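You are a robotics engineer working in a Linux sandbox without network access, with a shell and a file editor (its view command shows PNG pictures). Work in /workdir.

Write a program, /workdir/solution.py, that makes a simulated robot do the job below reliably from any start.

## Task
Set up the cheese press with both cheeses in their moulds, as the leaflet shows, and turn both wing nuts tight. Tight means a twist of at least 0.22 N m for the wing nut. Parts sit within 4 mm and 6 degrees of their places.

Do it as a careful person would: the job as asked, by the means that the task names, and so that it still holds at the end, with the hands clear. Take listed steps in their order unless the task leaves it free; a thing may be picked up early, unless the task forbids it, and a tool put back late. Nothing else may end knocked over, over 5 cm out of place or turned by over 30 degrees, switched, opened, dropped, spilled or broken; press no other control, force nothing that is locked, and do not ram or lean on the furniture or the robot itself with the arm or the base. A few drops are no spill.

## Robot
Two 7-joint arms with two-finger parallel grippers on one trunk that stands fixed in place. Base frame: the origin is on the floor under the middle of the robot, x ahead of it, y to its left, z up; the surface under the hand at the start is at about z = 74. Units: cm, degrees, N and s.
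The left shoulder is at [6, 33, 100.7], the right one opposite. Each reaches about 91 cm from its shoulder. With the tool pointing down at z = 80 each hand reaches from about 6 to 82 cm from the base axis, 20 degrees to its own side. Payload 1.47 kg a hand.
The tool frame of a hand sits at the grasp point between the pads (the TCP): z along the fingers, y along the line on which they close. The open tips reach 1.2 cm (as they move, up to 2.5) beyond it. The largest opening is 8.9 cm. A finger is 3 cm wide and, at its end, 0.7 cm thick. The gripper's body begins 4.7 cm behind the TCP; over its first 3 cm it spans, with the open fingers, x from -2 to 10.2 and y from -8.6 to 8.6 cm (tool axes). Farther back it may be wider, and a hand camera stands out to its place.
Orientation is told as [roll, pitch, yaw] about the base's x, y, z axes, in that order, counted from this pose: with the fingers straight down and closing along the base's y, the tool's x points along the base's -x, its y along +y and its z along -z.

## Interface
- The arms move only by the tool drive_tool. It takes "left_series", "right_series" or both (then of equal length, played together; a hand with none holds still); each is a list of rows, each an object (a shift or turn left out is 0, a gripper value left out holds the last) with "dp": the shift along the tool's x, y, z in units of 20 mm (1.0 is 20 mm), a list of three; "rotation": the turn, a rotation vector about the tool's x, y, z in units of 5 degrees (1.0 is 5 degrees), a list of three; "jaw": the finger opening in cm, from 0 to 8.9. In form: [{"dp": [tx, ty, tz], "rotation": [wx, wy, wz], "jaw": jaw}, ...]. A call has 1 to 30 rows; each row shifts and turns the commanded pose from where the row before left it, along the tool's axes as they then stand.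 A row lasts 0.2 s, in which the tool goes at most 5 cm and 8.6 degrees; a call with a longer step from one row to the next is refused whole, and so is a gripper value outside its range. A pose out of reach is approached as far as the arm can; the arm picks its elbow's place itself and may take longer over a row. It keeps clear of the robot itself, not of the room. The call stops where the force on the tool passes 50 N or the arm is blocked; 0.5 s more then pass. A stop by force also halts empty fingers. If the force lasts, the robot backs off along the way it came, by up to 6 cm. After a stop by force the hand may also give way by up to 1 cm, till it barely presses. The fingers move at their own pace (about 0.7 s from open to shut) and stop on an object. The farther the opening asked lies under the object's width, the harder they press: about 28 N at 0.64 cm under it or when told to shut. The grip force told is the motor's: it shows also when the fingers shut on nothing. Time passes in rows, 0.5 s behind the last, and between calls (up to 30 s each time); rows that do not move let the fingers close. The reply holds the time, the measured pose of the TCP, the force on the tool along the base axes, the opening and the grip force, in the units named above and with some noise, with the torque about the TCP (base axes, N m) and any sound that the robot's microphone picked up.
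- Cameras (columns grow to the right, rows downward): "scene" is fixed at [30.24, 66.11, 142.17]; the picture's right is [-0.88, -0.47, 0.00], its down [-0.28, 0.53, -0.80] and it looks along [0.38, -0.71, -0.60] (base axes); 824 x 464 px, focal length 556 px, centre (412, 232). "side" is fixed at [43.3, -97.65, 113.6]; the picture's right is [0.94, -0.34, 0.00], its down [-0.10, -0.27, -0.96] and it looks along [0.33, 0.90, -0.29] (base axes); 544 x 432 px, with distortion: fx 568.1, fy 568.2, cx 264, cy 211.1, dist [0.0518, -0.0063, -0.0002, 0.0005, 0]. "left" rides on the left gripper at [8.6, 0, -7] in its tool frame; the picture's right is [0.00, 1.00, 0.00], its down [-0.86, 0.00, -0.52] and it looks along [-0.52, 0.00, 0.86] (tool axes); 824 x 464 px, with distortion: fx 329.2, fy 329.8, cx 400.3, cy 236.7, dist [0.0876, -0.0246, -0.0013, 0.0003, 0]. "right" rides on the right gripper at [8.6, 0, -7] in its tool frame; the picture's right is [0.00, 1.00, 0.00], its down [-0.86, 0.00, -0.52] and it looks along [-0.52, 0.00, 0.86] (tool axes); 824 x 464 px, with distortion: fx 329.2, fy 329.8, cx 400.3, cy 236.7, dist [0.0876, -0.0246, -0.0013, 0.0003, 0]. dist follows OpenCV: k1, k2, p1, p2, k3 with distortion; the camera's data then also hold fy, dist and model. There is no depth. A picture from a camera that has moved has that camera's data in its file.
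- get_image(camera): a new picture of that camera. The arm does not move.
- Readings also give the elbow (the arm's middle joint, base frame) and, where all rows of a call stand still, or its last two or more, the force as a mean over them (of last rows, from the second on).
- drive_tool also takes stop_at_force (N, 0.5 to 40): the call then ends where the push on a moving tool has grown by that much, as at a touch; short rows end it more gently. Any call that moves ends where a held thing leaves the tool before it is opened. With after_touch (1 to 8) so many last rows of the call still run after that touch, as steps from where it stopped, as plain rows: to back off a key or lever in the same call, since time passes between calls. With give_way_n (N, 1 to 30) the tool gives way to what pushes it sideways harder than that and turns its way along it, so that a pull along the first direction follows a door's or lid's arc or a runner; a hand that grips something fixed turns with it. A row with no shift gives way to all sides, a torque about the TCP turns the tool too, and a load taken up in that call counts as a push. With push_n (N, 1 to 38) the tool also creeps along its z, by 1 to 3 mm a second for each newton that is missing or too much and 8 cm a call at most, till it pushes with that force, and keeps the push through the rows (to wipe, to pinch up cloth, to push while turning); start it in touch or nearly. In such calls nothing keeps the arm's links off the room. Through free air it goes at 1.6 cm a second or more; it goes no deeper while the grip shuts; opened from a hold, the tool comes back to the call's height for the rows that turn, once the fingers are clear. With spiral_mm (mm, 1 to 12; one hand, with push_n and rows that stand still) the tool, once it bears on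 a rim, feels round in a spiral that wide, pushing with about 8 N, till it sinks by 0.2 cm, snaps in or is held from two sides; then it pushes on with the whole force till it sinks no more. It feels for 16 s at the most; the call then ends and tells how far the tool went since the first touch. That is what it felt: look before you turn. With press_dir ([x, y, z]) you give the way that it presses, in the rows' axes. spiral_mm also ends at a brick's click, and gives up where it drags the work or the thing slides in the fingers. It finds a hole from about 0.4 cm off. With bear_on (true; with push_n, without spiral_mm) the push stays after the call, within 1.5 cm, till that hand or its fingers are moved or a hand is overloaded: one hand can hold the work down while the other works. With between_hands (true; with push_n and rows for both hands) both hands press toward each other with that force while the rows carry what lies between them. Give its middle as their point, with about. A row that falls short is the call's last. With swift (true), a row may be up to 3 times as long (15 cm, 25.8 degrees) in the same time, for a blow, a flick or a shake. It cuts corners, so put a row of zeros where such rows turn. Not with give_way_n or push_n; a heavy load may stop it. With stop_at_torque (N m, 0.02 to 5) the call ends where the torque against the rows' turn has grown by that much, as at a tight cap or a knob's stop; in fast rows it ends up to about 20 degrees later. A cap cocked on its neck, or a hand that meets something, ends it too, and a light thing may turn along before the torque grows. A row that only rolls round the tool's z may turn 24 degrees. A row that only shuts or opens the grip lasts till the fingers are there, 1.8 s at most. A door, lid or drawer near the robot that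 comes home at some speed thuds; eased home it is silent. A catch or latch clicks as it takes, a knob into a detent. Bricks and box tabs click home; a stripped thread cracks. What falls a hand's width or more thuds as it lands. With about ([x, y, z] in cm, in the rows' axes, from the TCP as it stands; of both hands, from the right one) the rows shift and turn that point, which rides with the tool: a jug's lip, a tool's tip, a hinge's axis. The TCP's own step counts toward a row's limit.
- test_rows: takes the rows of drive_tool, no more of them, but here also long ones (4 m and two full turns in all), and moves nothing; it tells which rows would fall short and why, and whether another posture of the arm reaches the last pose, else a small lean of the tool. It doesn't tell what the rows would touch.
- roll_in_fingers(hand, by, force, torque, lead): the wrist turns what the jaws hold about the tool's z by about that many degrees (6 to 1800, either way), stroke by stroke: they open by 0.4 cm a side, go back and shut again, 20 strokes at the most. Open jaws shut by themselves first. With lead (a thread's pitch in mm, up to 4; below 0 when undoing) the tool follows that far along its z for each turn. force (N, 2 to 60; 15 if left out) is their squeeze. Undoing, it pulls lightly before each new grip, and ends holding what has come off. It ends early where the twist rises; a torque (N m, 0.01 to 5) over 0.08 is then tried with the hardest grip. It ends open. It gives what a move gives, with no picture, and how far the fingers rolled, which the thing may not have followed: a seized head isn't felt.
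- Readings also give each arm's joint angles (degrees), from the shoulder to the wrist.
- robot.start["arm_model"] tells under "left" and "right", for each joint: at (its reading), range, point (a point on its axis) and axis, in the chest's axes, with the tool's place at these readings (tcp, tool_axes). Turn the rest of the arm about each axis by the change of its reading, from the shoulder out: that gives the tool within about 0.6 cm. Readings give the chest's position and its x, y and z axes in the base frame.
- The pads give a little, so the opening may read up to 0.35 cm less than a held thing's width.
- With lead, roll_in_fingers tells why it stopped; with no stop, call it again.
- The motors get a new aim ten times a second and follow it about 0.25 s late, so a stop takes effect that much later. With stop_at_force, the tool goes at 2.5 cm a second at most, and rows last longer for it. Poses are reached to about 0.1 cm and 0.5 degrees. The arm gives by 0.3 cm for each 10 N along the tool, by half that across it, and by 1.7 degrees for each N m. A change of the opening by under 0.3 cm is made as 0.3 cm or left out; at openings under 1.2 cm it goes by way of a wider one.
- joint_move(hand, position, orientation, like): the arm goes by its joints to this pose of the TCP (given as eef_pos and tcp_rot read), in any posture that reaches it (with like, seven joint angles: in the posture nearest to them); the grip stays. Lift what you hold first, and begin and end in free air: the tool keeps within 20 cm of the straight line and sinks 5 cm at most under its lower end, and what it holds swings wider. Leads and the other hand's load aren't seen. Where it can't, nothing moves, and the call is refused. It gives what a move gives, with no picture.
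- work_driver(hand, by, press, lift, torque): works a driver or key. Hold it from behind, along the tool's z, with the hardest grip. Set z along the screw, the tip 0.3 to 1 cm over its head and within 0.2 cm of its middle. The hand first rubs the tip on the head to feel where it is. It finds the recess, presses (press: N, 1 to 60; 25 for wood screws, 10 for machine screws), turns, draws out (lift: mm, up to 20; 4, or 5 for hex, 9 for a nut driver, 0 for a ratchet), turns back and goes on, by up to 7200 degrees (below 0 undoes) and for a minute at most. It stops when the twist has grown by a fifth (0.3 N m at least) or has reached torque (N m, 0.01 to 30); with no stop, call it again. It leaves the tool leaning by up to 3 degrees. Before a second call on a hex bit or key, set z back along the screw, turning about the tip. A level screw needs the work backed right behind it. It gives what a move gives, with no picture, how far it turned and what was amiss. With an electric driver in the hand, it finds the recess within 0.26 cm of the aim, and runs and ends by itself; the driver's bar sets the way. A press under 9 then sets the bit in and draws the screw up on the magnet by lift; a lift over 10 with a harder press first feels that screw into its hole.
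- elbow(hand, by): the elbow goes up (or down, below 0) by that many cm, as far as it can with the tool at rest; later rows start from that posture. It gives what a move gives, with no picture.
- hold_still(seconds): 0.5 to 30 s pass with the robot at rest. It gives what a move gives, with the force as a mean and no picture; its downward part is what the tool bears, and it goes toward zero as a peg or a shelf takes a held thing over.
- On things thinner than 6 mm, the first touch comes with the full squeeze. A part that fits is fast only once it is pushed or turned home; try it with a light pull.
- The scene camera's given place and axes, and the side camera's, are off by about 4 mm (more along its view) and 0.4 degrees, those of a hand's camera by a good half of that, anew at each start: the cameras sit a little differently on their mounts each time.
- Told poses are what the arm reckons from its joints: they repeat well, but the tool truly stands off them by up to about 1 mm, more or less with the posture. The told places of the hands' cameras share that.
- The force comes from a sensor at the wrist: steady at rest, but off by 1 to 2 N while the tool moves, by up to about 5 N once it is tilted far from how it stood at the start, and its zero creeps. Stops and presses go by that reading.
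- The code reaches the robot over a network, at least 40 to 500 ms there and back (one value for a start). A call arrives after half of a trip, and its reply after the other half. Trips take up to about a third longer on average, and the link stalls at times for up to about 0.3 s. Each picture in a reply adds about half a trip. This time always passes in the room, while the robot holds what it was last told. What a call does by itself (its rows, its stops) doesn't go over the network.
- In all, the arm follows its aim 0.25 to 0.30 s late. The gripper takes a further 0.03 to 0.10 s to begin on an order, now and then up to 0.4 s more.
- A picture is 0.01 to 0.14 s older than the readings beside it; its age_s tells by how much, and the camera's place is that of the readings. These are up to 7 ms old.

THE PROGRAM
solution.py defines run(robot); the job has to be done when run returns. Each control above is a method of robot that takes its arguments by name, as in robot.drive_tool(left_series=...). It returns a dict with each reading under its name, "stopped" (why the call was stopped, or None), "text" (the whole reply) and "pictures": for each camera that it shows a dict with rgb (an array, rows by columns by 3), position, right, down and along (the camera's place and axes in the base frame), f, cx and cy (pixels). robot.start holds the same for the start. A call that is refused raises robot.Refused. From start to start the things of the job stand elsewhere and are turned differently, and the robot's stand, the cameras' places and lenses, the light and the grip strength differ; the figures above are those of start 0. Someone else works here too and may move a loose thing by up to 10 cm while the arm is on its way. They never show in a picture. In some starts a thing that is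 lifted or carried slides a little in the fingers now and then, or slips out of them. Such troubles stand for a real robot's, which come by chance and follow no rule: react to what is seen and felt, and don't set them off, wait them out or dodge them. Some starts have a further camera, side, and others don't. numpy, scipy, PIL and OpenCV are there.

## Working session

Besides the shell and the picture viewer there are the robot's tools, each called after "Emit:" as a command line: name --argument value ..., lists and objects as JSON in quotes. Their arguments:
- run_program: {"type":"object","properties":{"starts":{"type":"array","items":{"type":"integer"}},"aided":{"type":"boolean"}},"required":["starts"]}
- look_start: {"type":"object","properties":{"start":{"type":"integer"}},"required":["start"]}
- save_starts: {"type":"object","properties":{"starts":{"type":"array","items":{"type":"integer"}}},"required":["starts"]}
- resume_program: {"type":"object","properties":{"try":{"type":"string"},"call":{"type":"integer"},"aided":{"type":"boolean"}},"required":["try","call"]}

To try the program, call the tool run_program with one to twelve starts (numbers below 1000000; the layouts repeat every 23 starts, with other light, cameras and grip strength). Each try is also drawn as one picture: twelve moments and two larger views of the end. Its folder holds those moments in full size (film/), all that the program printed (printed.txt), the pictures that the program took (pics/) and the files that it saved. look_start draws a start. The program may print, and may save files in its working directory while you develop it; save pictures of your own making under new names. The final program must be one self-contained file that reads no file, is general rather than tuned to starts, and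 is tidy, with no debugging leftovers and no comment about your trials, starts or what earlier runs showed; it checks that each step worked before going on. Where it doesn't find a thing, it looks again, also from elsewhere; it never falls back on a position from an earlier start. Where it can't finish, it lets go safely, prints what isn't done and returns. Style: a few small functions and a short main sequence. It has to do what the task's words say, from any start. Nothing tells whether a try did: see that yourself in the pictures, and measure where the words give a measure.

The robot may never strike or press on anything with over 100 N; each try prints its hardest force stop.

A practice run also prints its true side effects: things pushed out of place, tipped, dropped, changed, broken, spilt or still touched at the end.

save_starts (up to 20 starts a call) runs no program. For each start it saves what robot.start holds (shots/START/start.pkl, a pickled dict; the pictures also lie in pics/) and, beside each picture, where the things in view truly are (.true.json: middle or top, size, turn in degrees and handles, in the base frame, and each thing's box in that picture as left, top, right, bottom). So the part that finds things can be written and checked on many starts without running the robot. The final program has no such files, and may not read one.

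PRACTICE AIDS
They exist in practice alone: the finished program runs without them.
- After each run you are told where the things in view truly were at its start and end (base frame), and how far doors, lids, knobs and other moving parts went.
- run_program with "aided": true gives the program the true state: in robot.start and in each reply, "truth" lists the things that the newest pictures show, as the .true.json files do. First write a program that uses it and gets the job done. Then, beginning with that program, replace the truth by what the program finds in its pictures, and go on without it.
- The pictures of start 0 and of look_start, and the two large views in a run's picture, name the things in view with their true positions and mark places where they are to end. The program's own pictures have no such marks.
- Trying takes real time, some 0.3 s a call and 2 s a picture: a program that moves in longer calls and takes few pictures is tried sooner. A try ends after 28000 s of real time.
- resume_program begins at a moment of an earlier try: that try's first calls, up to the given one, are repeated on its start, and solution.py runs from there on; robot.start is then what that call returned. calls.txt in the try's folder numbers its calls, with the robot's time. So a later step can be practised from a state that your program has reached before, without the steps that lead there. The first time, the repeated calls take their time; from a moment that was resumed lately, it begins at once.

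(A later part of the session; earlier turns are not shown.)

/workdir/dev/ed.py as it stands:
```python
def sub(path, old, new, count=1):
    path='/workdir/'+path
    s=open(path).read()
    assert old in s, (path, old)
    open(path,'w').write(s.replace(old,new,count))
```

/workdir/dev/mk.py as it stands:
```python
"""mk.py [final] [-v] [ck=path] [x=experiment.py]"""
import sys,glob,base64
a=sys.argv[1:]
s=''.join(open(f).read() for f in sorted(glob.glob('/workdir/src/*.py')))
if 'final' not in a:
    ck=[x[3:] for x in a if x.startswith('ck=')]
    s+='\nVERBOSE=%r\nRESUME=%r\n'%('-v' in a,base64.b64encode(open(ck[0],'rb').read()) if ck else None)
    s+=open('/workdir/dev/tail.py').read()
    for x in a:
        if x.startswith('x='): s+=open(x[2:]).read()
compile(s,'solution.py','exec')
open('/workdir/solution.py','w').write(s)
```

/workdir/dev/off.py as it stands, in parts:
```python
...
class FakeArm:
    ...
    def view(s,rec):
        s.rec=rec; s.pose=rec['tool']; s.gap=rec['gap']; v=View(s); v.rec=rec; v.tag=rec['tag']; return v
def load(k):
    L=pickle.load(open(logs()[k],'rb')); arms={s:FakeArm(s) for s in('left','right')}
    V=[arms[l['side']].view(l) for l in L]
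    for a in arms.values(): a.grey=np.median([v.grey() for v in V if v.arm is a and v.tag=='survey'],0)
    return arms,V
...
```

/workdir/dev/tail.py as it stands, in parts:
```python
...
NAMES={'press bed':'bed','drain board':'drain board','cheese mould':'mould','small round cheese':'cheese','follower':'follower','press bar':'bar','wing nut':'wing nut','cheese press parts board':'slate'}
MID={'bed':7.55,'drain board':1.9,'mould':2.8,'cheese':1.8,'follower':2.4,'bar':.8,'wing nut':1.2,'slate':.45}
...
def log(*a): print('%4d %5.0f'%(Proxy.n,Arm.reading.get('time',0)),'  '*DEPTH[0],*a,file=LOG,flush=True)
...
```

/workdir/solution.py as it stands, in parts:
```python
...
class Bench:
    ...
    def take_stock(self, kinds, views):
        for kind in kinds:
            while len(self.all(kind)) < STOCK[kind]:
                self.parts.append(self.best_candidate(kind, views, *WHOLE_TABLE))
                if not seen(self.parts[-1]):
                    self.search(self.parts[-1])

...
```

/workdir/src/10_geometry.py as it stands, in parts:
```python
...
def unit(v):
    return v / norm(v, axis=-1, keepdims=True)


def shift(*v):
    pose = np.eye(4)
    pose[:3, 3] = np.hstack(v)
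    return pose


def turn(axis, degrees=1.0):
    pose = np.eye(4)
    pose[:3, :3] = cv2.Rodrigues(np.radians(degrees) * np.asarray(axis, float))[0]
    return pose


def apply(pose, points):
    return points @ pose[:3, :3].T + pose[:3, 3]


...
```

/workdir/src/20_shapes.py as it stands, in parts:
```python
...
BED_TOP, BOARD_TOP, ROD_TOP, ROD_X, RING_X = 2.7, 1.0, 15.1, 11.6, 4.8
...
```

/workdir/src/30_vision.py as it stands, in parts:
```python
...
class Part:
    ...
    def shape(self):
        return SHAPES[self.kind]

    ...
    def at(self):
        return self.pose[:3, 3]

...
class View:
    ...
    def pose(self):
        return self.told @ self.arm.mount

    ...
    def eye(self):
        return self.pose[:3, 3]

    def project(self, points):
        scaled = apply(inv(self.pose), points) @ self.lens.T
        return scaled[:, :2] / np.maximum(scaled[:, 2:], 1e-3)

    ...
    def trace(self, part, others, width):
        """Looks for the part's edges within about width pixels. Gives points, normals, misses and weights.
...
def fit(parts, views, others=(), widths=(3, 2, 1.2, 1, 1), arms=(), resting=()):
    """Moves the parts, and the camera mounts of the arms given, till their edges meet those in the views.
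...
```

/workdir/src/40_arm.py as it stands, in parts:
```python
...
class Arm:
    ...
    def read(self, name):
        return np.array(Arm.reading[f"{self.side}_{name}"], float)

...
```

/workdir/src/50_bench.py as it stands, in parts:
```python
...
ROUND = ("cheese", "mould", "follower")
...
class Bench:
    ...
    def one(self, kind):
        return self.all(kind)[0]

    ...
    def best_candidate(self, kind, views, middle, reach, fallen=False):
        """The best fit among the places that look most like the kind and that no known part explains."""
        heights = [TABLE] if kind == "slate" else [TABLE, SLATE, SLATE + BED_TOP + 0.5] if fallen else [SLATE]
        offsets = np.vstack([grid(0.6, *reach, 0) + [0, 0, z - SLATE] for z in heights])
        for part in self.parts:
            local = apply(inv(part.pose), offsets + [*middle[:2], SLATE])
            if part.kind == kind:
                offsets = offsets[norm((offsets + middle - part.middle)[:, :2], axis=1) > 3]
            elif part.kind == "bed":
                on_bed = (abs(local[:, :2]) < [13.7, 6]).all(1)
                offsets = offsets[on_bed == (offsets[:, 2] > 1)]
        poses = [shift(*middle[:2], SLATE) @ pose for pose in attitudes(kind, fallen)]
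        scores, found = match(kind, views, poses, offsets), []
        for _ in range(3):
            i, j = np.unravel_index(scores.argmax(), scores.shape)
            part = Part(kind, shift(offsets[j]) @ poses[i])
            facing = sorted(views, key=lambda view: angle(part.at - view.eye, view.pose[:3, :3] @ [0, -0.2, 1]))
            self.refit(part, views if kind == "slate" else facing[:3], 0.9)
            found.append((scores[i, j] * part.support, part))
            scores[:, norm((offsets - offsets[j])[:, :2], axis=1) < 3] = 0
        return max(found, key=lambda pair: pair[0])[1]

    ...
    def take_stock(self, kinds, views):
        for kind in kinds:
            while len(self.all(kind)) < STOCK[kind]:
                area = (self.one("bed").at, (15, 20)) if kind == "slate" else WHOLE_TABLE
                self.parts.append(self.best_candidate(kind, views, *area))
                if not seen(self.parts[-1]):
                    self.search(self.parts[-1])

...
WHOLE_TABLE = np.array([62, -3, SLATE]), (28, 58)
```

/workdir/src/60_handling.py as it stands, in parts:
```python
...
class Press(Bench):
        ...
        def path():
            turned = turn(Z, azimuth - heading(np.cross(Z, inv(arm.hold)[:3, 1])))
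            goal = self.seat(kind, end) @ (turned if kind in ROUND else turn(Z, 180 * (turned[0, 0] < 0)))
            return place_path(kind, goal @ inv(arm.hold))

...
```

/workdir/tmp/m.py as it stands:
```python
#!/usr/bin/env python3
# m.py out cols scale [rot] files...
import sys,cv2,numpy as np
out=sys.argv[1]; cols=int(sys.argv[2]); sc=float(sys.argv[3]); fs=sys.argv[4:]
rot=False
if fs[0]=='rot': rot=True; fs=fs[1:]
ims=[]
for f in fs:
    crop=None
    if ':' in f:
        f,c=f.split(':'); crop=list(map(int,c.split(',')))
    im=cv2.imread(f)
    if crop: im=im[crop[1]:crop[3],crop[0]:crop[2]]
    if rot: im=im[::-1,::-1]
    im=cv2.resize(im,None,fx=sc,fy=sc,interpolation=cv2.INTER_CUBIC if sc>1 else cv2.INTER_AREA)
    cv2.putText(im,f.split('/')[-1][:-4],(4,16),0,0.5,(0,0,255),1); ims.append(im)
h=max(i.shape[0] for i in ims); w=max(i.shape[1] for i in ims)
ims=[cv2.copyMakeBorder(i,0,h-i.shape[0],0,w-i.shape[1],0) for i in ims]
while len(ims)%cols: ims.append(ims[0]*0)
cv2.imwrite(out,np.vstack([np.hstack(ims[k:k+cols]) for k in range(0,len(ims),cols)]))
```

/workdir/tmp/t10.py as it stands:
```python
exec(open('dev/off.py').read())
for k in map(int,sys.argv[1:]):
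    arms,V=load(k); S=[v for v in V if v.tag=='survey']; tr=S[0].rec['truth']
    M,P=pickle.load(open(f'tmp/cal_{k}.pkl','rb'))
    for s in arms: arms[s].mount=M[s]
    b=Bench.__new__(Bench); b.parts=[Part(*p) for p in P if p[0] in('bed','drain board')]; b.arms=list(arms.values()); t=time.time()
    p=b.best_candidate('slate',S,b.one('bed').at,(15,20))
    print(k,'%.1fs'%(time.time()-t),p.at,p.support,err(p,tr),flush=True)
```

```bash
cd /workdir && python3 - <<'E'
exec(open('/workdir/dev/ed.py').read())
sub('src/50_bench.py','''            elif part.kind == "bed":''','''            elif part.kind == "bed" and kind != "slate":''')
sub('src/50_bench.py','''                area = (self.one("bed").at, (15, 20)) if kind == "slate" else WHOLE_TABLE
                self.parts.append(self.best_candidate(kind, views, *area))
''','''                self.parts.append(self.best_candidate(kind, views, *WHOLE_TABLE))
''')
E
sed -i "s/b.one('bed').at,(15,20)/*WHOLE_TABLE/" tmp/t10.py
export OMP_NUM_THREADS=1; (python3 tmp/t10.py 1 3 4 5 6 10 12 > tmp/o1.txt 2>&1 &  python3 tmp/t10.py 14 15 17 19 20 21 > tmp/o2.txt 2>&1; wait); cat tmp/o1.txt tmp/o2.txt; python3 dev/mk.py
```

```text
1 5.5s [60.49  0.44 74.  ] 0.89027 None
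3 5.3s [ 58.67 -10.22  74.  ] 0.9076025 None
4 5.5s [59.29 -9.86 73.93] 0.9141127 None
5 5.3s [65.47  0.5  74.  ] 0.91161364 None
6 5.5s [65.5   5.29 74.  ] 0.89437366 [ 0.   -0.21  0.05 -0.04  0.  ]
10 5.3s [59.6  -0.11 74.  ] 0.94690853 None
12 4.8s [60.53 -4.5  74.  ] 0.94740266 None
14 5.5s [60.51 -4.45 74.  ] 0.96718377 None
15 5.6s [65.52 -9.48 74.  ] 0.9426654 None
17 5.4s [59.74  0.61 74.  ] 0.91968554 None
19 5.3s [64.29  5.28 73.84] 0.95106757 [-0.11 -0.02 -0.11  0.17  0.18]
20 5.4s [60.55 10.51 74.  ] 0.8472914 [ 0.05  0.01  0.05 -0.02  0.  ]
21 5.3s [60.41 -4.56 74.  ] 0.9721182 None
```

Emit:
run_program --starts '[0,3,5,12]' --aided true

```text
start 0: the program ran to its end; ended at 159 s after 65 calls; force stops 0; side effects: cp cheese1 is still touched; picture: runs/014_start0/film.png
truly, at the start (base frame, cm): press bed middle [67.9, -11.1, 82.4], turned 87.0 degrees; drain board middle [50.1, -3.7, 76.8], turned -9.0 degrees; cheese mould middle [73.0, 11.3, 77.7], turned 93.0 degrees; small round cheese middle [64.0, 11.5, 76.7], turned -90.0 degrees; follower middle [74.5, -29.5, 77.3], turned -90.0 degrees; cheese mould middle [81.7, 26.1, 77.7], turned -3.0 degrees; small round cheese middle [63.1, 28.0, 76.7], turned -120.0 degrees; follower middle [63.8, -30.8, 77.3], turned -68.0 degrees; press bar middle [77.5, -41.0, 75.7], turned -17.0 degrees; wing nut middle [46.5, 6.9, 74.9], turned -31.0 degrees; wing nut middle [53.2, -24.6, 75.8], turned 83.0 degrees; cheese press parts board middle [65.5, -9.5, 74.4], turned -90.0 degrees
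truly, at the end (base frame, cm): press bed middle [67.9, -11.1, 82.4], turned 87.0 degrees; drain board middle [67.9, -11.1, 79.5], turned -93.0 degrees; cheese mould middle [73.0, 11.3, 77.7], turned 93.0 degrees; small round cheese middle [64.0, 11.5, 76.7], turned -90.0 degrees; follower middle [74.5, -29.5, 77.3], turned -90.0 degrees; cheese mould middle [81.7, 26.1, 77.7], turned -3.0 degrees; small round cheese middle [63.2, 28.0, 97.4], turned -120.0 degrees; follower middle [63.8, -30.8, 77.3], turned -68.0 degrees; press bar middle [77.5, -41.0, 75.7], turned -17.0 degrees; wing nut middle [46.5, 6.9, 74.9], turned -31.0 degrees; wing nut middle [53.3, -24.3, 75.8], turned 83.0 degrees; sponge middle [58.5, -75.5, 89.6]
65 trouble insert a move was refused: it found no way there; nothing moved
y", line 941, in fit_part
    self.insert(arm, end, putting)
    ~~~~~~~~~~~^^^^^^^^^^^^^^^^^^^
  File "solution.py", line 993, in f
    try: r=inner(s,*a,**k)
           ~~~~~^^^^^^^^^^
  File "solution.py", line 912, in insert
    self.travel(arm, path()[0])
    ~~~~~~~~~~~^^^^^^^^^^^^^^^^
  File "solution.py", line 617, in travel
    arm.swing(arm.hover(goal))
    ~~~~~~~~~^^^^^^^^^^^^^^^^^
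  File "solution.py", line 510, in swing
    if self.call("joint_move", hand=self.side, position=goal[:3, 3].tolist(), orientation=angles.tolist(),
       ~~~~~~~~~^^^^^^^^^^^^^^^^^^^^^^^^^^^^^^^^^^^^^^^^^^^^^^^^^^^^^^^^^^^^^^^^^^^^^^^^^^^^^^^^^^^^^^^^^^
                 like=joints.tolist()):
                 ^^^^^^^^^^^^^^^^^^^^^
  File "solution.py", line 496, in call
    raise Trouble(f"a move was refused: {refusal}")
<run_path>.Trouble: a move was refused: it found no way there; nothing moved

calls 65 sim 159.1 real 209

start 3: the program ran to its end; ended at 266 s after 117 calls; force stops 0; side effects: none; picture: runs/014_start3/film.png
truly, at the start (base frame, cm): press bed middle [62.2, -10.4, 82.4], turned -92.0 degrees; drain board middle [45.4, -3.7, 76.8], turned -155.0 degrees; cheese mould middle [69.8, 10.6, 77.7], turned 77.0 degrees; small round cheese middle [61.5, 8.0, 76.7], turned 90.0 degrees; follower middle [69.3, -30.3, 77.3], turned -71.0 degrees; cheese mould middle [78.2, 22.3, 77.4], turned 149.0 degrees; small round cheese middle [61.0, 19.9, 76.7], turned 76.0 degrees; follower middle [57.5, -30.3, 77.3], turned -92.0 degrees; press bar middle [63.5, -46.9, 75.7], turned -32.0 degrees; wing nut middle [52.7, 13.7, 75.8], turned -122.0 degrees; wing nut middle [49.8, -31.5, 75.8], turned 102.0 degrees; cheese press parts board middle [58.7, -10.3, 74.4], turned -92.0 degrees
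truly, at the end (base frame, cm): press bed middle [62.2, -10.4, 82.4], turned -92.0 degrees; drain board middle [62.2, -10.4, 79.5], turned 88.0 degrees; cheese mould middle [62.1, -15.2, 81.4], turned 23.0 degrees; small round cheese middle [62.4, -5.6, 80.4], turned 120.0 degrees; follower middle [69.3, -30.3, 77.3], turned -71.0 degrees; cheese mould middle [78.2, 22.3, 77.4], turned 149.0 degrees; small round cheese middle [62.1, -15.2, 80.4], turned 100.0 degrees; follower middle [57.5, -30.3, 77.3], turned -92.0 degrees; press bar middle [63.5, -46.9, 75.7], turned -32.0 degrees; wing nut middle [52.8, 13.9, 75.8], turned -122.0 degrees; wing nut middle [49.8, -31.7, 75.8], turned 102.0 degrees; cheese press parts board middle [58.7, -10.3, 74.4], turned -92.0 degrees; cheese press leaflet middle [88.0, -8.4, 87.3], turned -90.0 degrees; sponge middle [53.5, -75.5, 89.6]
117 trouble check_seated the mould does not sit in its place
Traceback (most recent call last):
  File "solution.py", line 1040, in run
    try: (EXPERIMENT if 'EXPERIMENT' in globals() else final_run)(robot)
         ~~~~~~~~~~~~~~~~~~~~~~~~~~~~~~~~~~~~~~~~~~~~~~~~~~~~~~~~^^^^^^^
  File "solution.py", line 956, in run
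    press.fit_part(kind, end)
    ~~~~~~~~~~~~~~^^^^^^^^^^^
  File "solution.py", line 993, in f
    try: r=inner(s,*a,**k)
           ~~~~~^^^^^^^^^^
  File "solution.py", line 943, in fit_part
    self.check_seated(arm, part, end)
    ~~~~~~~~~~~~~~~~~^^^^^^^^^^^^^^^^
  File "solution.py", line 993, in f
    try: r=inner(s,*a,**k)
           ~~~~~^^^^^^^^^^
  File "solution.py", line 936, in check_seated
    raise Trouble(f"the {part.kind} does not sit in its place")
<run_path>.Trouble: the mould does not sit in its place

calls 117 sim 265.6 real 324

start 5: the program ran to its end; ended at 521 s after 203 calls; force stops 0; side effects: none; picture: runs/014_start5/film.png
truly, at the start (base frame, cm): press bed middle [69.0, 0.5, 82.4], turned -90.0 degrees; drain board middle [48.1, 19.3, 76.8], turned 9.0 degrees; cheese mould middle [72.9, 20.5, 77.7], turned 52.0 degrees; small round cheese middle [63.6, 19.8, 76.7], turned -19.0 degrees; follower middle [75.1, -18.1, 77.3], turned 46.0 degrees; cheese mould middle [80.8, 29.6, 77.7], turned -19.0 degrees; small round cheese middle [64.0, 31.0, 76.7], turned -90.0 degrees; follower middle [65.0, -19.5, 77.3], turned -90.0 degrees; press bar middle [69.9, -38.2, 75.7], turned -81.0 degrees; wing nut middle [58.6, 38.3, 75.8], turned 18.0 degrees; wing nut middle [55.3, -23.1, 75.8], turned -45.0 degrees; cheese press parts board middle [65.5, 0.5, 74.4], turned -90.0 degrees
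truly, at the end (base frame, cm): press bed middle [69.0, 0.5, 82.4], turned -90.0 degrees; drain board middle [69.0, 0.5, 79.5], turned 90.0 degrees; cheese mould middle [69.0, -4.3, 81.4], turned 6.0 degrees; small round cheese middle [69.0, 5.3, 80.4], turned -2.0 degrees; follower middle [69.1, -4.4, 84.6], turned 15.0 degrees; cheese mould middle [69.1, 5.3, 81.4], turned 51.0 degrees; small round cheese middle [69.1, -4.3, 80.4], turned -66.0 degrees; follower middle [69.1, 5.3, 84.6], turned -72.0 degrees; press bar middle [69.0, 0.5, 87.8], turned 90.0 degrees; wing nut middle [58.8, 38.4, 75.8], turned 18.0 degrees; wing nut middle [55.4, -23.3, 75.8], turned -45.0 degrees; sponge middle [58.5, -65.5, 89.6]; coffee bean beaker middle [44.0, -75.0, 92.0], turned 90.0 degrees
calls 203 sim 521.2 real 613

start 12: the program ran to its end; ended at 446 s after 209 calls; force stops 0; side effects: none; picture: runs/014_start12/film.png
truly, at the start (base frame, cm): press bed middle [64.0, -4.5, 82.4], turned -90.0 degrees; drain board middle [47.1, 5.7, 76.8], turned -174.0 degrees; cheese mould middle [68.4, 14.1, 77.7], turned 1.0 degrees; small round cheese middle [59.0, 16.5, 76.7], turned -90.0 degrees; follower middle [71.3, -25.5, 77.3], turned -70.0 degrees; cheese mould middle [67.5, 34.0, 77.7], turned 137.0 degrees; small round cheese middle [78.3, 26.6, 76.5], turned 168.0 degrees; follower middle [57.6, -22.8, 77.3], turned 71.0 degrees; press bar middle [60.5, -34.5, 75.7], turned 0.0 degrees; wing nut middle [42.5, 19.8, 74.9], turned 12.0 degrees; wing nut middle [40.7, -21.7, 74.9], turned -14.0 degrees; cheese press parts board middle [60.5, -4.5, 74.4], turned -90.0 degrees
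truly, at the end (base frame, cm): press bed middle [64.0, -4.5, 82.4], turned -90.0 degrees; drain board middle [64.1, -4.5, 79.5], turned -90.0 degrees; cheese mould middle [64.1, 0.3, 81.4], turned 123.0 degrees; small round cheese middle [64.1, -9.2, 80.4], turned -64.0 degrees; follower middle [64.1, -9.2, 84.6], turned -71.0 degrees; cheese mould middle [64.1, -9.3, 81.4], turned 60.0 degrees; small round cheese middle [64.0, 0.3, 80.4], turned 153.0 degrees; follower middle [64.1, 0.3, 84.6], turned 88.0 degrees; press bar middle [64.1, -4.6, 87.8], turned 90.0 degrees; wing nut middle [42.5, 19.8, 74.9], turned 12.0 degrees; wing nut middle [40.7, -21.7, 74.9], turned -14.0 degrees; sponge middle [53.5, -70.5, 89.6]; coffee bean beaker middle [39.0, -80.0, 92.0], turned 90.0 degrees
calls 209 sim 446.4 real 539
```

```bash
cd /workdir; cat > dev/lg.sh <<'E'
#!/bin/bash
# lg.sh run from to
awk -v a=${2:-0} -v b=${3:-99999} '$1>=a && $1<=b' /workdir/runs/$1/log.txt | grep -v " \. joint" | grep -v "pick$\|insert$\|release$\|check_seated$" | grep -v "the force on the tool changed" | sed -e 's/  */ /g' | cut -c1-170
E
chmod +x dev/lg.sh; dev/lg.sh 014_start5 150; dev/lg.sh 014_start3 95 | head -12;  python3 tmp/m.py tmp/a.png 3 0.5 $(ls runs/014_start5/v*.jpg | tail -9) $(ls runs/014_start3/v*.jpg | tail -3)
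```

```text
 153 400 refit follower [66.05 3.42 86.18] y16.8 t0.0 s0.72 err [-0.05 -0.08 -0.12] yaw 0.0 tilt 0
 153 400 refit mould [69.1 5.21 78.6 ] y72.1 t0.0 s0.83 err [ 0. -0.09 0. ] yaw 0.0 tilt 0
 156 411 feel left 0.68 follower [69.1 5.28 82.38] y16.8 t0.1 s0.72 err [ 0. -0.03 0.18] yaw 0.0 tilt 0
 159 414 refit follower [69.12 5.27 82.2 ] y17.5 t0.0 s0.68 err [ 0.02 -0.03 0. ] yaw 0.0 tilt 0
 159 414 refit mould [69.09 5.22 78.6 ] y73.8 t0.0 s0.84 err [-0.01 -0.08 0. ] yaw 0.0 tilt 0
 159 414 == follower -1
 159 414 plan right [ 75.09 -18.11 74.9 ] (25, 30, 270)
 165 431 refit follower [ 75.08 -18.09 74.9 ] y1.4 t0.0 s0.76 err [-0.02 0.01 0. ] yaw 0.0 tilt 0
 174 450 refit follower [65.25 -4.37 86.18] y-32.1 t0.0 s0.74 err [-0.05 -0.07 -0.02] yaw 0.0 tilt 0
 174 450 refit mould [69. -4.4 78.6] y-44.5 t0.0 s0.75 err [ 0. -0.1 0. ] yaw 0.0 tilt 0
 177 461 feel left 0.53 follower [69.05 -4.41 82.22] y-32.1 t0.0 s0.74 err [-0.05 -0.11 0.02] yaw 0.0 tilt 0
 180 464 refit follower [69.07 -4.42 82.2 ] y-32.1 t0.0 s0.70 err [-0.03 -0.02 0. ] yaw 0.0 tilt 0
 180 464 refit mould [69.02 -4.38 78.6 ] y-44.8 t0.0 s0.87 err [ 0.02 -0.08 0. ] yaw 0.0 tilt 0
 180 464 == bar 0
 180 464 plan right [ 69.94 -38.21 74.9 ] (30, 180, 0)
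 186 479 refit bar [ 69.87 -38.28 74.9 ] y98.8 t0.0 s0.94 err [-0.03 -0.08 0. ] yaw -0.2 tilt 0
 194 498 refit bar [65.26 0.32 91.96] y-89.8 t0.0 s0.91 err [-0.04 0.02 -0.04] yaw 0.2 tilt 0
 194 498 refit bed [68.94 0.48 74.9 ] y89.9 t0.0 s0.44 err [-0.06 -0.02 0.05] yaw -0.1 tilt 0
 198 512 feel left 0.48 bar [69. 0.47 86.98] y-90.2 t0.3 s0.91 err [-0. -0.03 -0.02] yaw -0.2 tilt 0
 201 516 refit bar [68.98 0.49 87. ] y-90.2 t0.0 s0.88 err [-0.02 -0.01 0. ] yaw -0.2 tilt 0
 201 516 refit bed [68.97 0.49 74.9 ] y90.0 t0.0 s0.53 err [-0.03 -0.01 0.05] yaw -0.0 tilt 0
 95 221 refit cheese [62.39 -5.53 78.6 ] y26.6 t0.0 s0.86 err [-0.01 -0.03 0. ] yaw 0.0 tilt 0
 95 221 refit drain board [ 62.15 -10.35 77.6 ] y-91.8 t0.0 s0.81 err [-0.05 0.05 0. ] yaw 0.2 tilt 0
 95 221 == mould -1
 95 221 plan left [69.83 10.6 74.9 ] (25, 345, 195)
 101 234 refit mould [69.77 10.54 74.9 ] y-8.2 t0.0 s0.91 err [-0.03 -0.06 0. ] yaw 0.0 tilt 0
 110 250 refit mould [ 61.08 -11.65 84.19] y-62.2 t0.0 s0.74 err [-0.02 0.05 -0.01] yaw 0.0 tilt 0
 110 250 refit drain board [ 62.15 -10.32 77.6 ] y-91.9 t0.0 s0.66 err [-0.05 0.08 0. ] yaw 0.1 tilt 0
 110 250 refit cheese [ 62.04 -15.14 78.6 ] y26.6 t0.0 s0.82 err [-0.06 0.06 0. ] yaw 0.0 tilt 0
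 114 263 feel left 0.87 mould [ 62.09 -15.16 78.97] y-62.7 t0.1 s0.74 err [ 0. 0.03 -0.03] yaw 0.0 tilt 0
 117 266 refit mould [ 62.03 -15.18 78.97] y-64.6 t0.1 s0.79 err [-0.06 0.02 0.37] yaw 0.0 tilt 0
 117 266 refit drain board [ 62.19 -10.35 77.6 ] y-91.8 t0.0 s0.77 err [-0.01 0.05 0. ] yaw 0.2 tilt 0
 117 266 TROUBLE in check_seated the mould does not sit in its place
```

View /workdir/tmp/a.png

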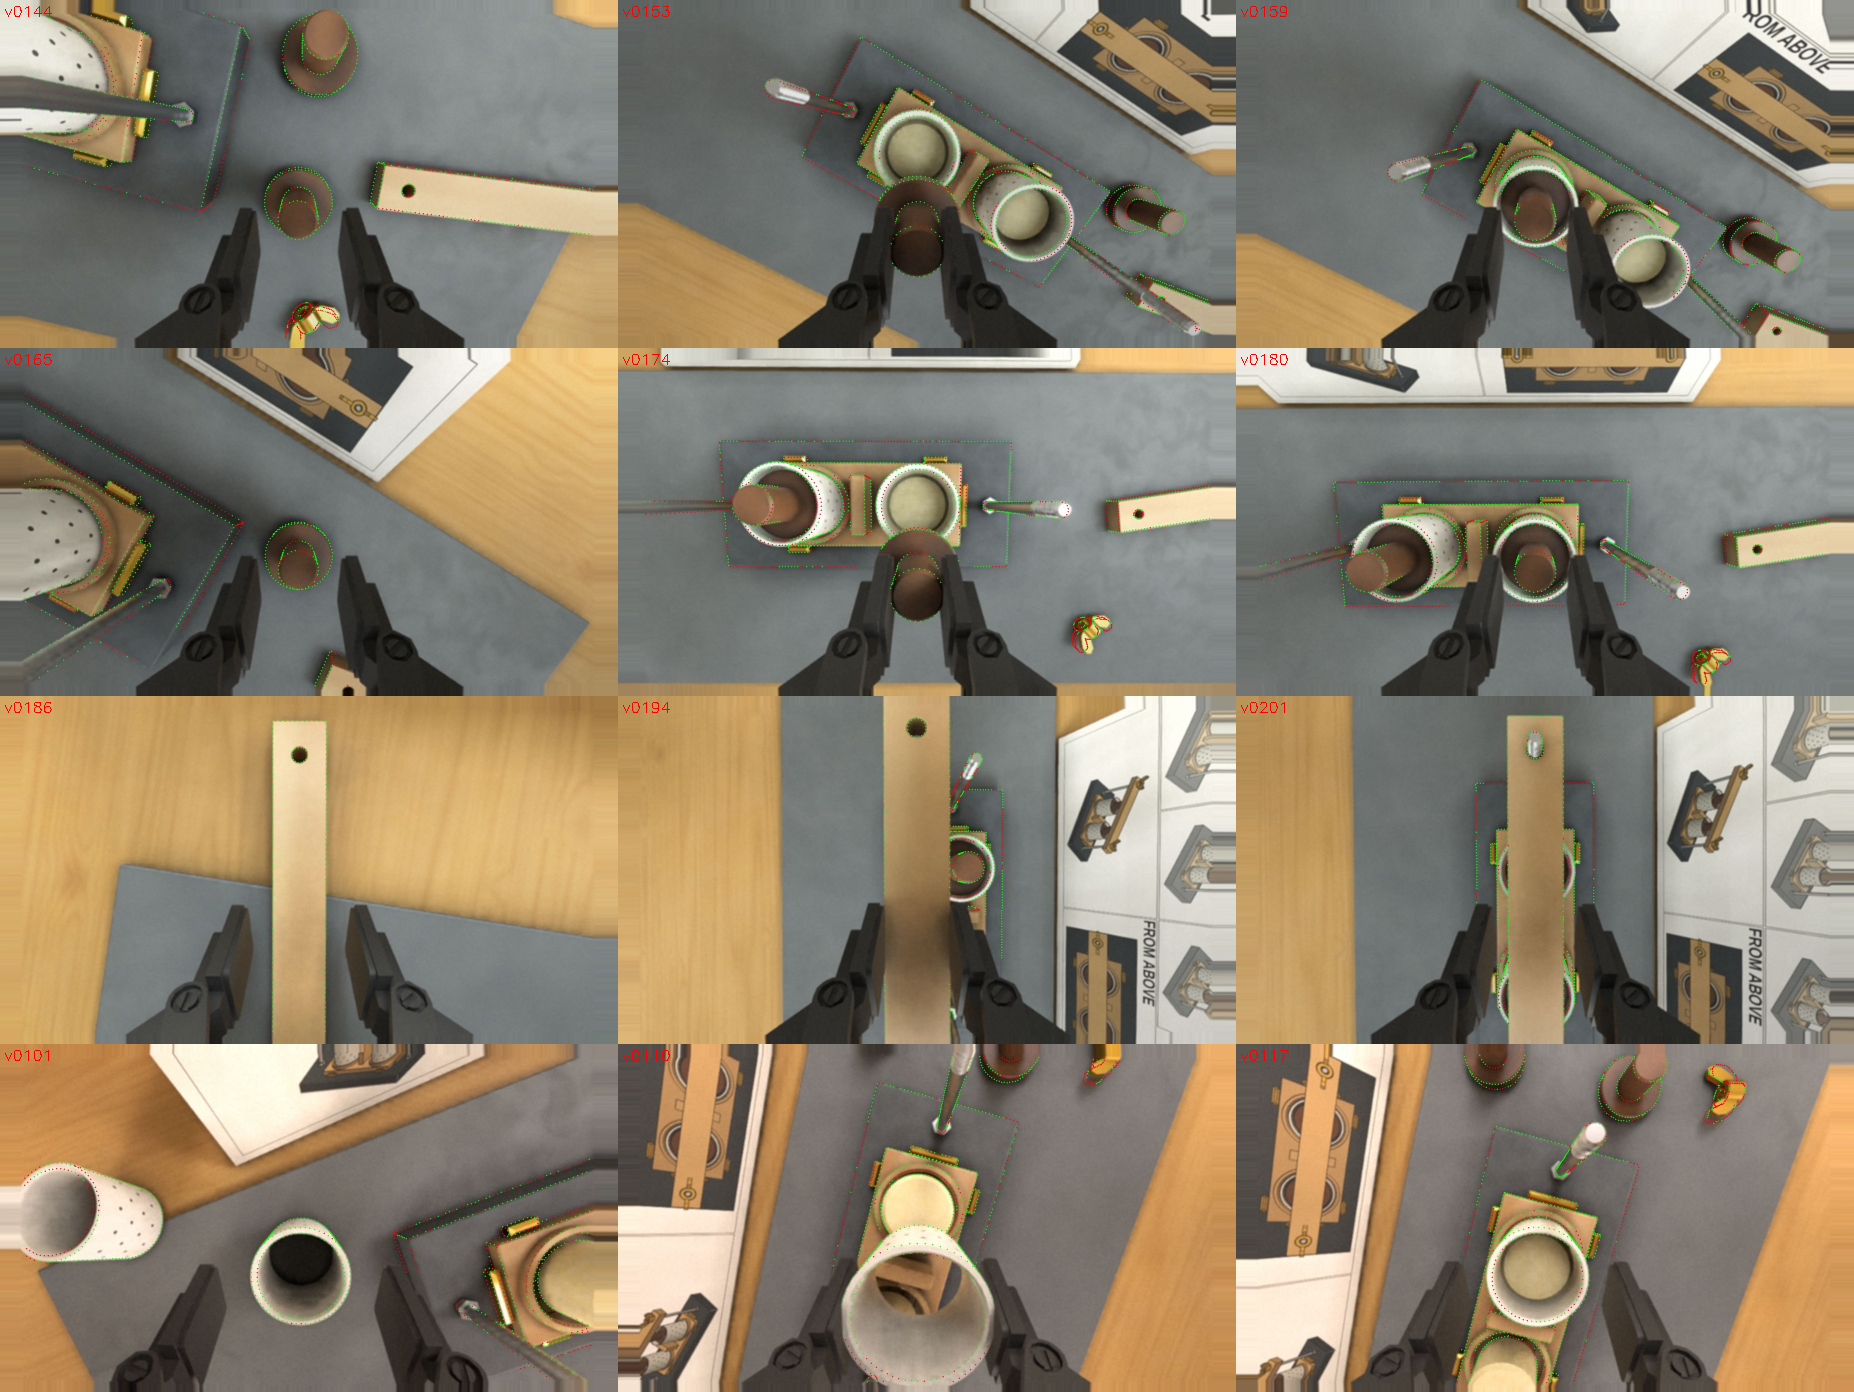

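```bash
cd /workdir && cat runs/014_start5/pics/144_right.json | head -c 700; echo; ls runs/014_start5/pics | tail -4; cat >> dev/sim.py <<'E'
import json
def run_views(run,first=0):
    """views of a dev run, with calibrated mounts"""
    d=f'/workdir/runs/{run}/'; ck=sorted(glob.glob(d+'ck*.pkl')); st=pickle.load(open(ck[0],'rb'))
    arms={s:FakeArm(s) for s in('left','right')}
    for s,(m,g) in zip(arms,st['arms']): arms[s].mount,arms[s].grey=m,g
    recs=pickle.load(open(d+'views.pkl','rb'))
    files=sorted(f for f in glob.glob(d+'pics/*.png') if not os.path.basename(f).startswith('000_'))[-len(recs):]
    for r,f in zip(recs,files):
        if r['n']<first: continue
        j=json.load(open(f[:-3]+'json')); pic=dict(j,rgb=cv2.imread(f)[:,:,::-1].copy())
        v=arms[r['side']].view(dict(r,pic=pic,tag='')); v.n=r['n']; yield v
import os
def true_parts(v):
    out=[]
    for t in v.rec['truth']:
        kind=NAMES.get(t['name'])
        if kind and kind!='slate' and t['tilt']==0: out.append(Part(kind,shift(np.array(t['centre'])-Z*MID[kind]-Z*0.05*(kind=='bed')*-1)@turn(Z,t['yaw'])))
    return out
E
cat > tmp/dims.py <<'E'
exec(open('/workdir/dev/sim.py').read())
from collections import defaultdict
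acc=defaultdict(list)
for run in sys.argv[1:]:
  for v in run_views(run,35):
    P=true_parts(v)
    for p in P:
        if norm(p.middle-v.eye)>30: continue
        z=p.at[2]; fit([p],[v],P,(3,2,1.5,1.5),resting=[p,]); 
        if p.support<.35: continue
        pts,nrm,miss,w=v.trace(p,P,1.5)
        loc=apply(inv(p.pose),pts); R=p.pose[:3,:3]
        idx=[np.argmin(norm(p.shape.points-l,axis=1)) for l in loc]; tan=p.shape.tangents[idx]
        pull=np.stack([((v.project(pts+1e-3*R[:,i])-v.project(pts))*nrm).sum(1) for i in range(3)],1)*1e3
        for l,t,g,m,ww in zip(loc,tan,pull,miss,w):
            if ww<.5 or abs(m)>3: continue
            k=p.kind; c=np.zeros(2)
            if k=='drain board' and abs(l[2]-1.6)<.01: c=np.array([np.sign(l[0])*RING_X,0])
            if k in('bed','bar') and abs(abs(l[0])-ROD_X)<.5 and abs(l[1])<.5: c=np.array([np.sign(l[0])*ROD_X,0])
            if k in ROUND or c[0]:
                r=l[:2]-c; out=np.r_[unit(r),0]; key=(k,'r%.2f'%(round(norm(r)*20)/20),'side' if abs(t[2])>.3 else 'z%.2f'%l[2])
            elif abs(t[2])>.5 or k=='wing nut': continue
            else:
                a=0 if abs(t[1])>.5 else 1; out=np.eye(3)[a]*np.sign(l[a]); key=(k,'xy'[a]+'%.2f'%abs(l[a]),'z%.2f'%l[2])
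            acc[key].append((g@out,g[2],m))
for key in sorted(acc):
    a=np.array(acc[key])
    if len(a)<60: continue
    x=np.zeros(2)
    for _ in range(8):
        w=1/(1+((a[:,:2]@x-a[:,2])/.7)**2); A=a[:,:2].T*w; x=np.linalg.solve(A@a[:,:2]+np.diag([1,30.*len(a)/100]),A@a[:,2])
    print(*key,len(a),'out %.3f up %.3f'%tuple(x),'only out %.3f'%np.median(a[:,2]/a[:,0]),'mad %.2f'%np.median(abs(a[:,:2]@x-a[:,2])))
E
python3 tmp/dims.py 014_start5 014_start12 014_start3 013_start1
```

```text
232_right.json
232_right.png
239_right.json
239_right.png
bar r0.45 z1.60 134 out 0.019 up 0.001 only out 0.019 mad 0.09
bar x13.60 z1.60 66 out 0.009 up -0.006 only out 0.007 mad 0.09
bar y1.60 z0.00 137 out -0.150 up -0.238 only out -0.008 mad 0.09
bar y1.60 z1.60 920 out 0.006 up -0.004 only out 0.006 mad 0.08
bed r0.40 side 4943 out -0.005 up 0.000 only out -0.006 mad 0.23
bed r0.40 z14.95 203 out -0.006 up 0.059 only out 0.012 mad 0.61
bed r0.40 z2.70 526 out -0.007 up -0.047 only out -0.001 mad 1.11
bed x13.70 z0.00 241 out 0.000 up 0.123 only out -0.032 mad 0.25
bed x13.70 z2.70 1973 out -0.018 up -0.012 only out -0.021 mad 0.30
bed x5.50 z2.70 194 out 0.003 up 0.092 only out 0.036 mad 0.35
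bed x5.50 z3.20 314 out -0.005 up 0.019 only out -0.002 mad 0.21
bed x7.50 z3.20 313 out 0.030 up 0.002 only out 0.033 mad 0.31
bed x8.89 z2.70 147 out -0.014 up 0.106 only out 0.007 mad 0.33
bed x8.89 z3.20 379 out 0.008 up -0.006 only out 0.007 mad 0.37
bed x8.90 z3.20 116 out 0.002 up 0.017 only out 0.003 mad 0.37
bed x9.46 z2.70 96 out 0.000 up -0.005 only out 0.001 mad 0.34
bed x9.46 z3.20 576 out 0.029 up 0.003 only out 0.029 mad 0.27
bed x9.47 z3.20 218 out 0.033 up -0.011 only out 0.034 mad 0.27
bed y2.00 z3.20 231 out 0.014 up 0.018 only out 0.018 mad 0.26
bed y3.88 z2.70 110 out -0.018 up 0.407 only out 0.025 mad 0.36
bed y3.88 z3.20 318 out -0.018 up 0.053 only out -0.010 mad 0.27
bed y3.89 z2.70 98 out -0.016 up 0.425 only out 0.035 mad 0.27
bed y3.89 z3.20 299 out -0.024 up 0.071 only out -0.013 mad 0.30
bed y4.45 z3.20 695 out 0.033 up 0.017 only out 0.039 mad 0.21
bed y4.46 z3.20 422 out 0.049 up -0.051 only out 0.040 mad 0.21
bed y6.00 z0.00 241 out 0.015 up 0.043 only out -0.010 mad 0.42
bed y6.00 z2.70 3891 out -0.011 up -0.030 only out -0.017 mad 0.31
cheese r2.45 side 493 out 0.010 up 0.000 only out 0.010 mad 0.11
cheese r2.45 z0.30 850 out 0.016 up 0.018 only out 0.007 mad 0.12
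cheese r2.45 z3.30 2007 out 0.019 up -0.002 only out 0.018 mad 0.11
drain board r3.00 z1.60 4193 out -0.043 up -0.130 only out -0.021 mad 0.47
drain board r3.50 z1.60 4042 out 0.020 up 0.047 only out 0.025 mad 0.17
drain board x0.60 z1.00 345 out -0.070 up -0.066 only out -0.052 mad 0.22
drain board x0.60 z3.80 1118 out -0.023 up -0.003 only out -0.025 mad 0.31
drain board x8.80 z0.00 113 out -0.007 up 0.106 only out -0.036 mad 0.17
drain board x8.80 z1.00 1994 out -0.003 up -0.020 only out -0.007 mad 0.17
drain board y0.60 z1.00 1214 out 0.001 up 0.049 only out 0.002 mad 0.07
drain board y1.80 z1.00 974 out 0.001 up 0.048 only out 0.006 mad 0.07
drain board y2.40 z1.00 66 out -0.024 up 0.005 only out -0.020 mad 0.37
drain board y2.40 z3.80 283 out -0.036 up -0.040 only out -0.038 mad 0.44
drain board y3.80 z-0.00 112 out 0.008 up 0.138 only out -0.001 mad 0.11
drain board y3.80 z0.00 682 out 0.003 up 0.114 only out 0.001 mad 0.13
drain board y3.80 z1.00 4764 out 0.009 up -0.054 only out 0.001 mad 0.11
follower r1.20 side 948 out -0.014 up 0.000 only out -0.014 mad 0.22
follower r1.20 z1.20 422 out -0.016 up 0.067 only out -0.037 mad 0.17
follower r1.20 z4.80 1013 out 0.005 up -0.032 only out 0.002 mad 0.21
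follower r2.50 side 251 out -0.009 up 0.000 only out -0.008 mad 0.23
follower r2.50 z0.20 1093 out -0.022 up 0.053 only out -0.036 mad 0.28
follower r2.50 z1.20 2153 out 0.007 up -0.002 only out 0.006 mad 0.22
mould r2.55 z5.60 2926 out 0.002 up -0.048 only out -0.002 mad 0.33
mould r2.90 side 2111 out 0.010 up -0.000 only out 0.009 mad 0.12
mould r2.90 z-0.00 249 out 0.000 up 0.026 only out -0.008 mad 0.30
mould r2.90 z0.00 1315 out -0.011 up 0.001 only out -0.009 mad 0.23
mould r2.90 z5.60 2622 out 0.019 up 0.056 only out 0.030 mad 0.24cat: runs/014_start5/pics/144_right.json: No such file or directory
```

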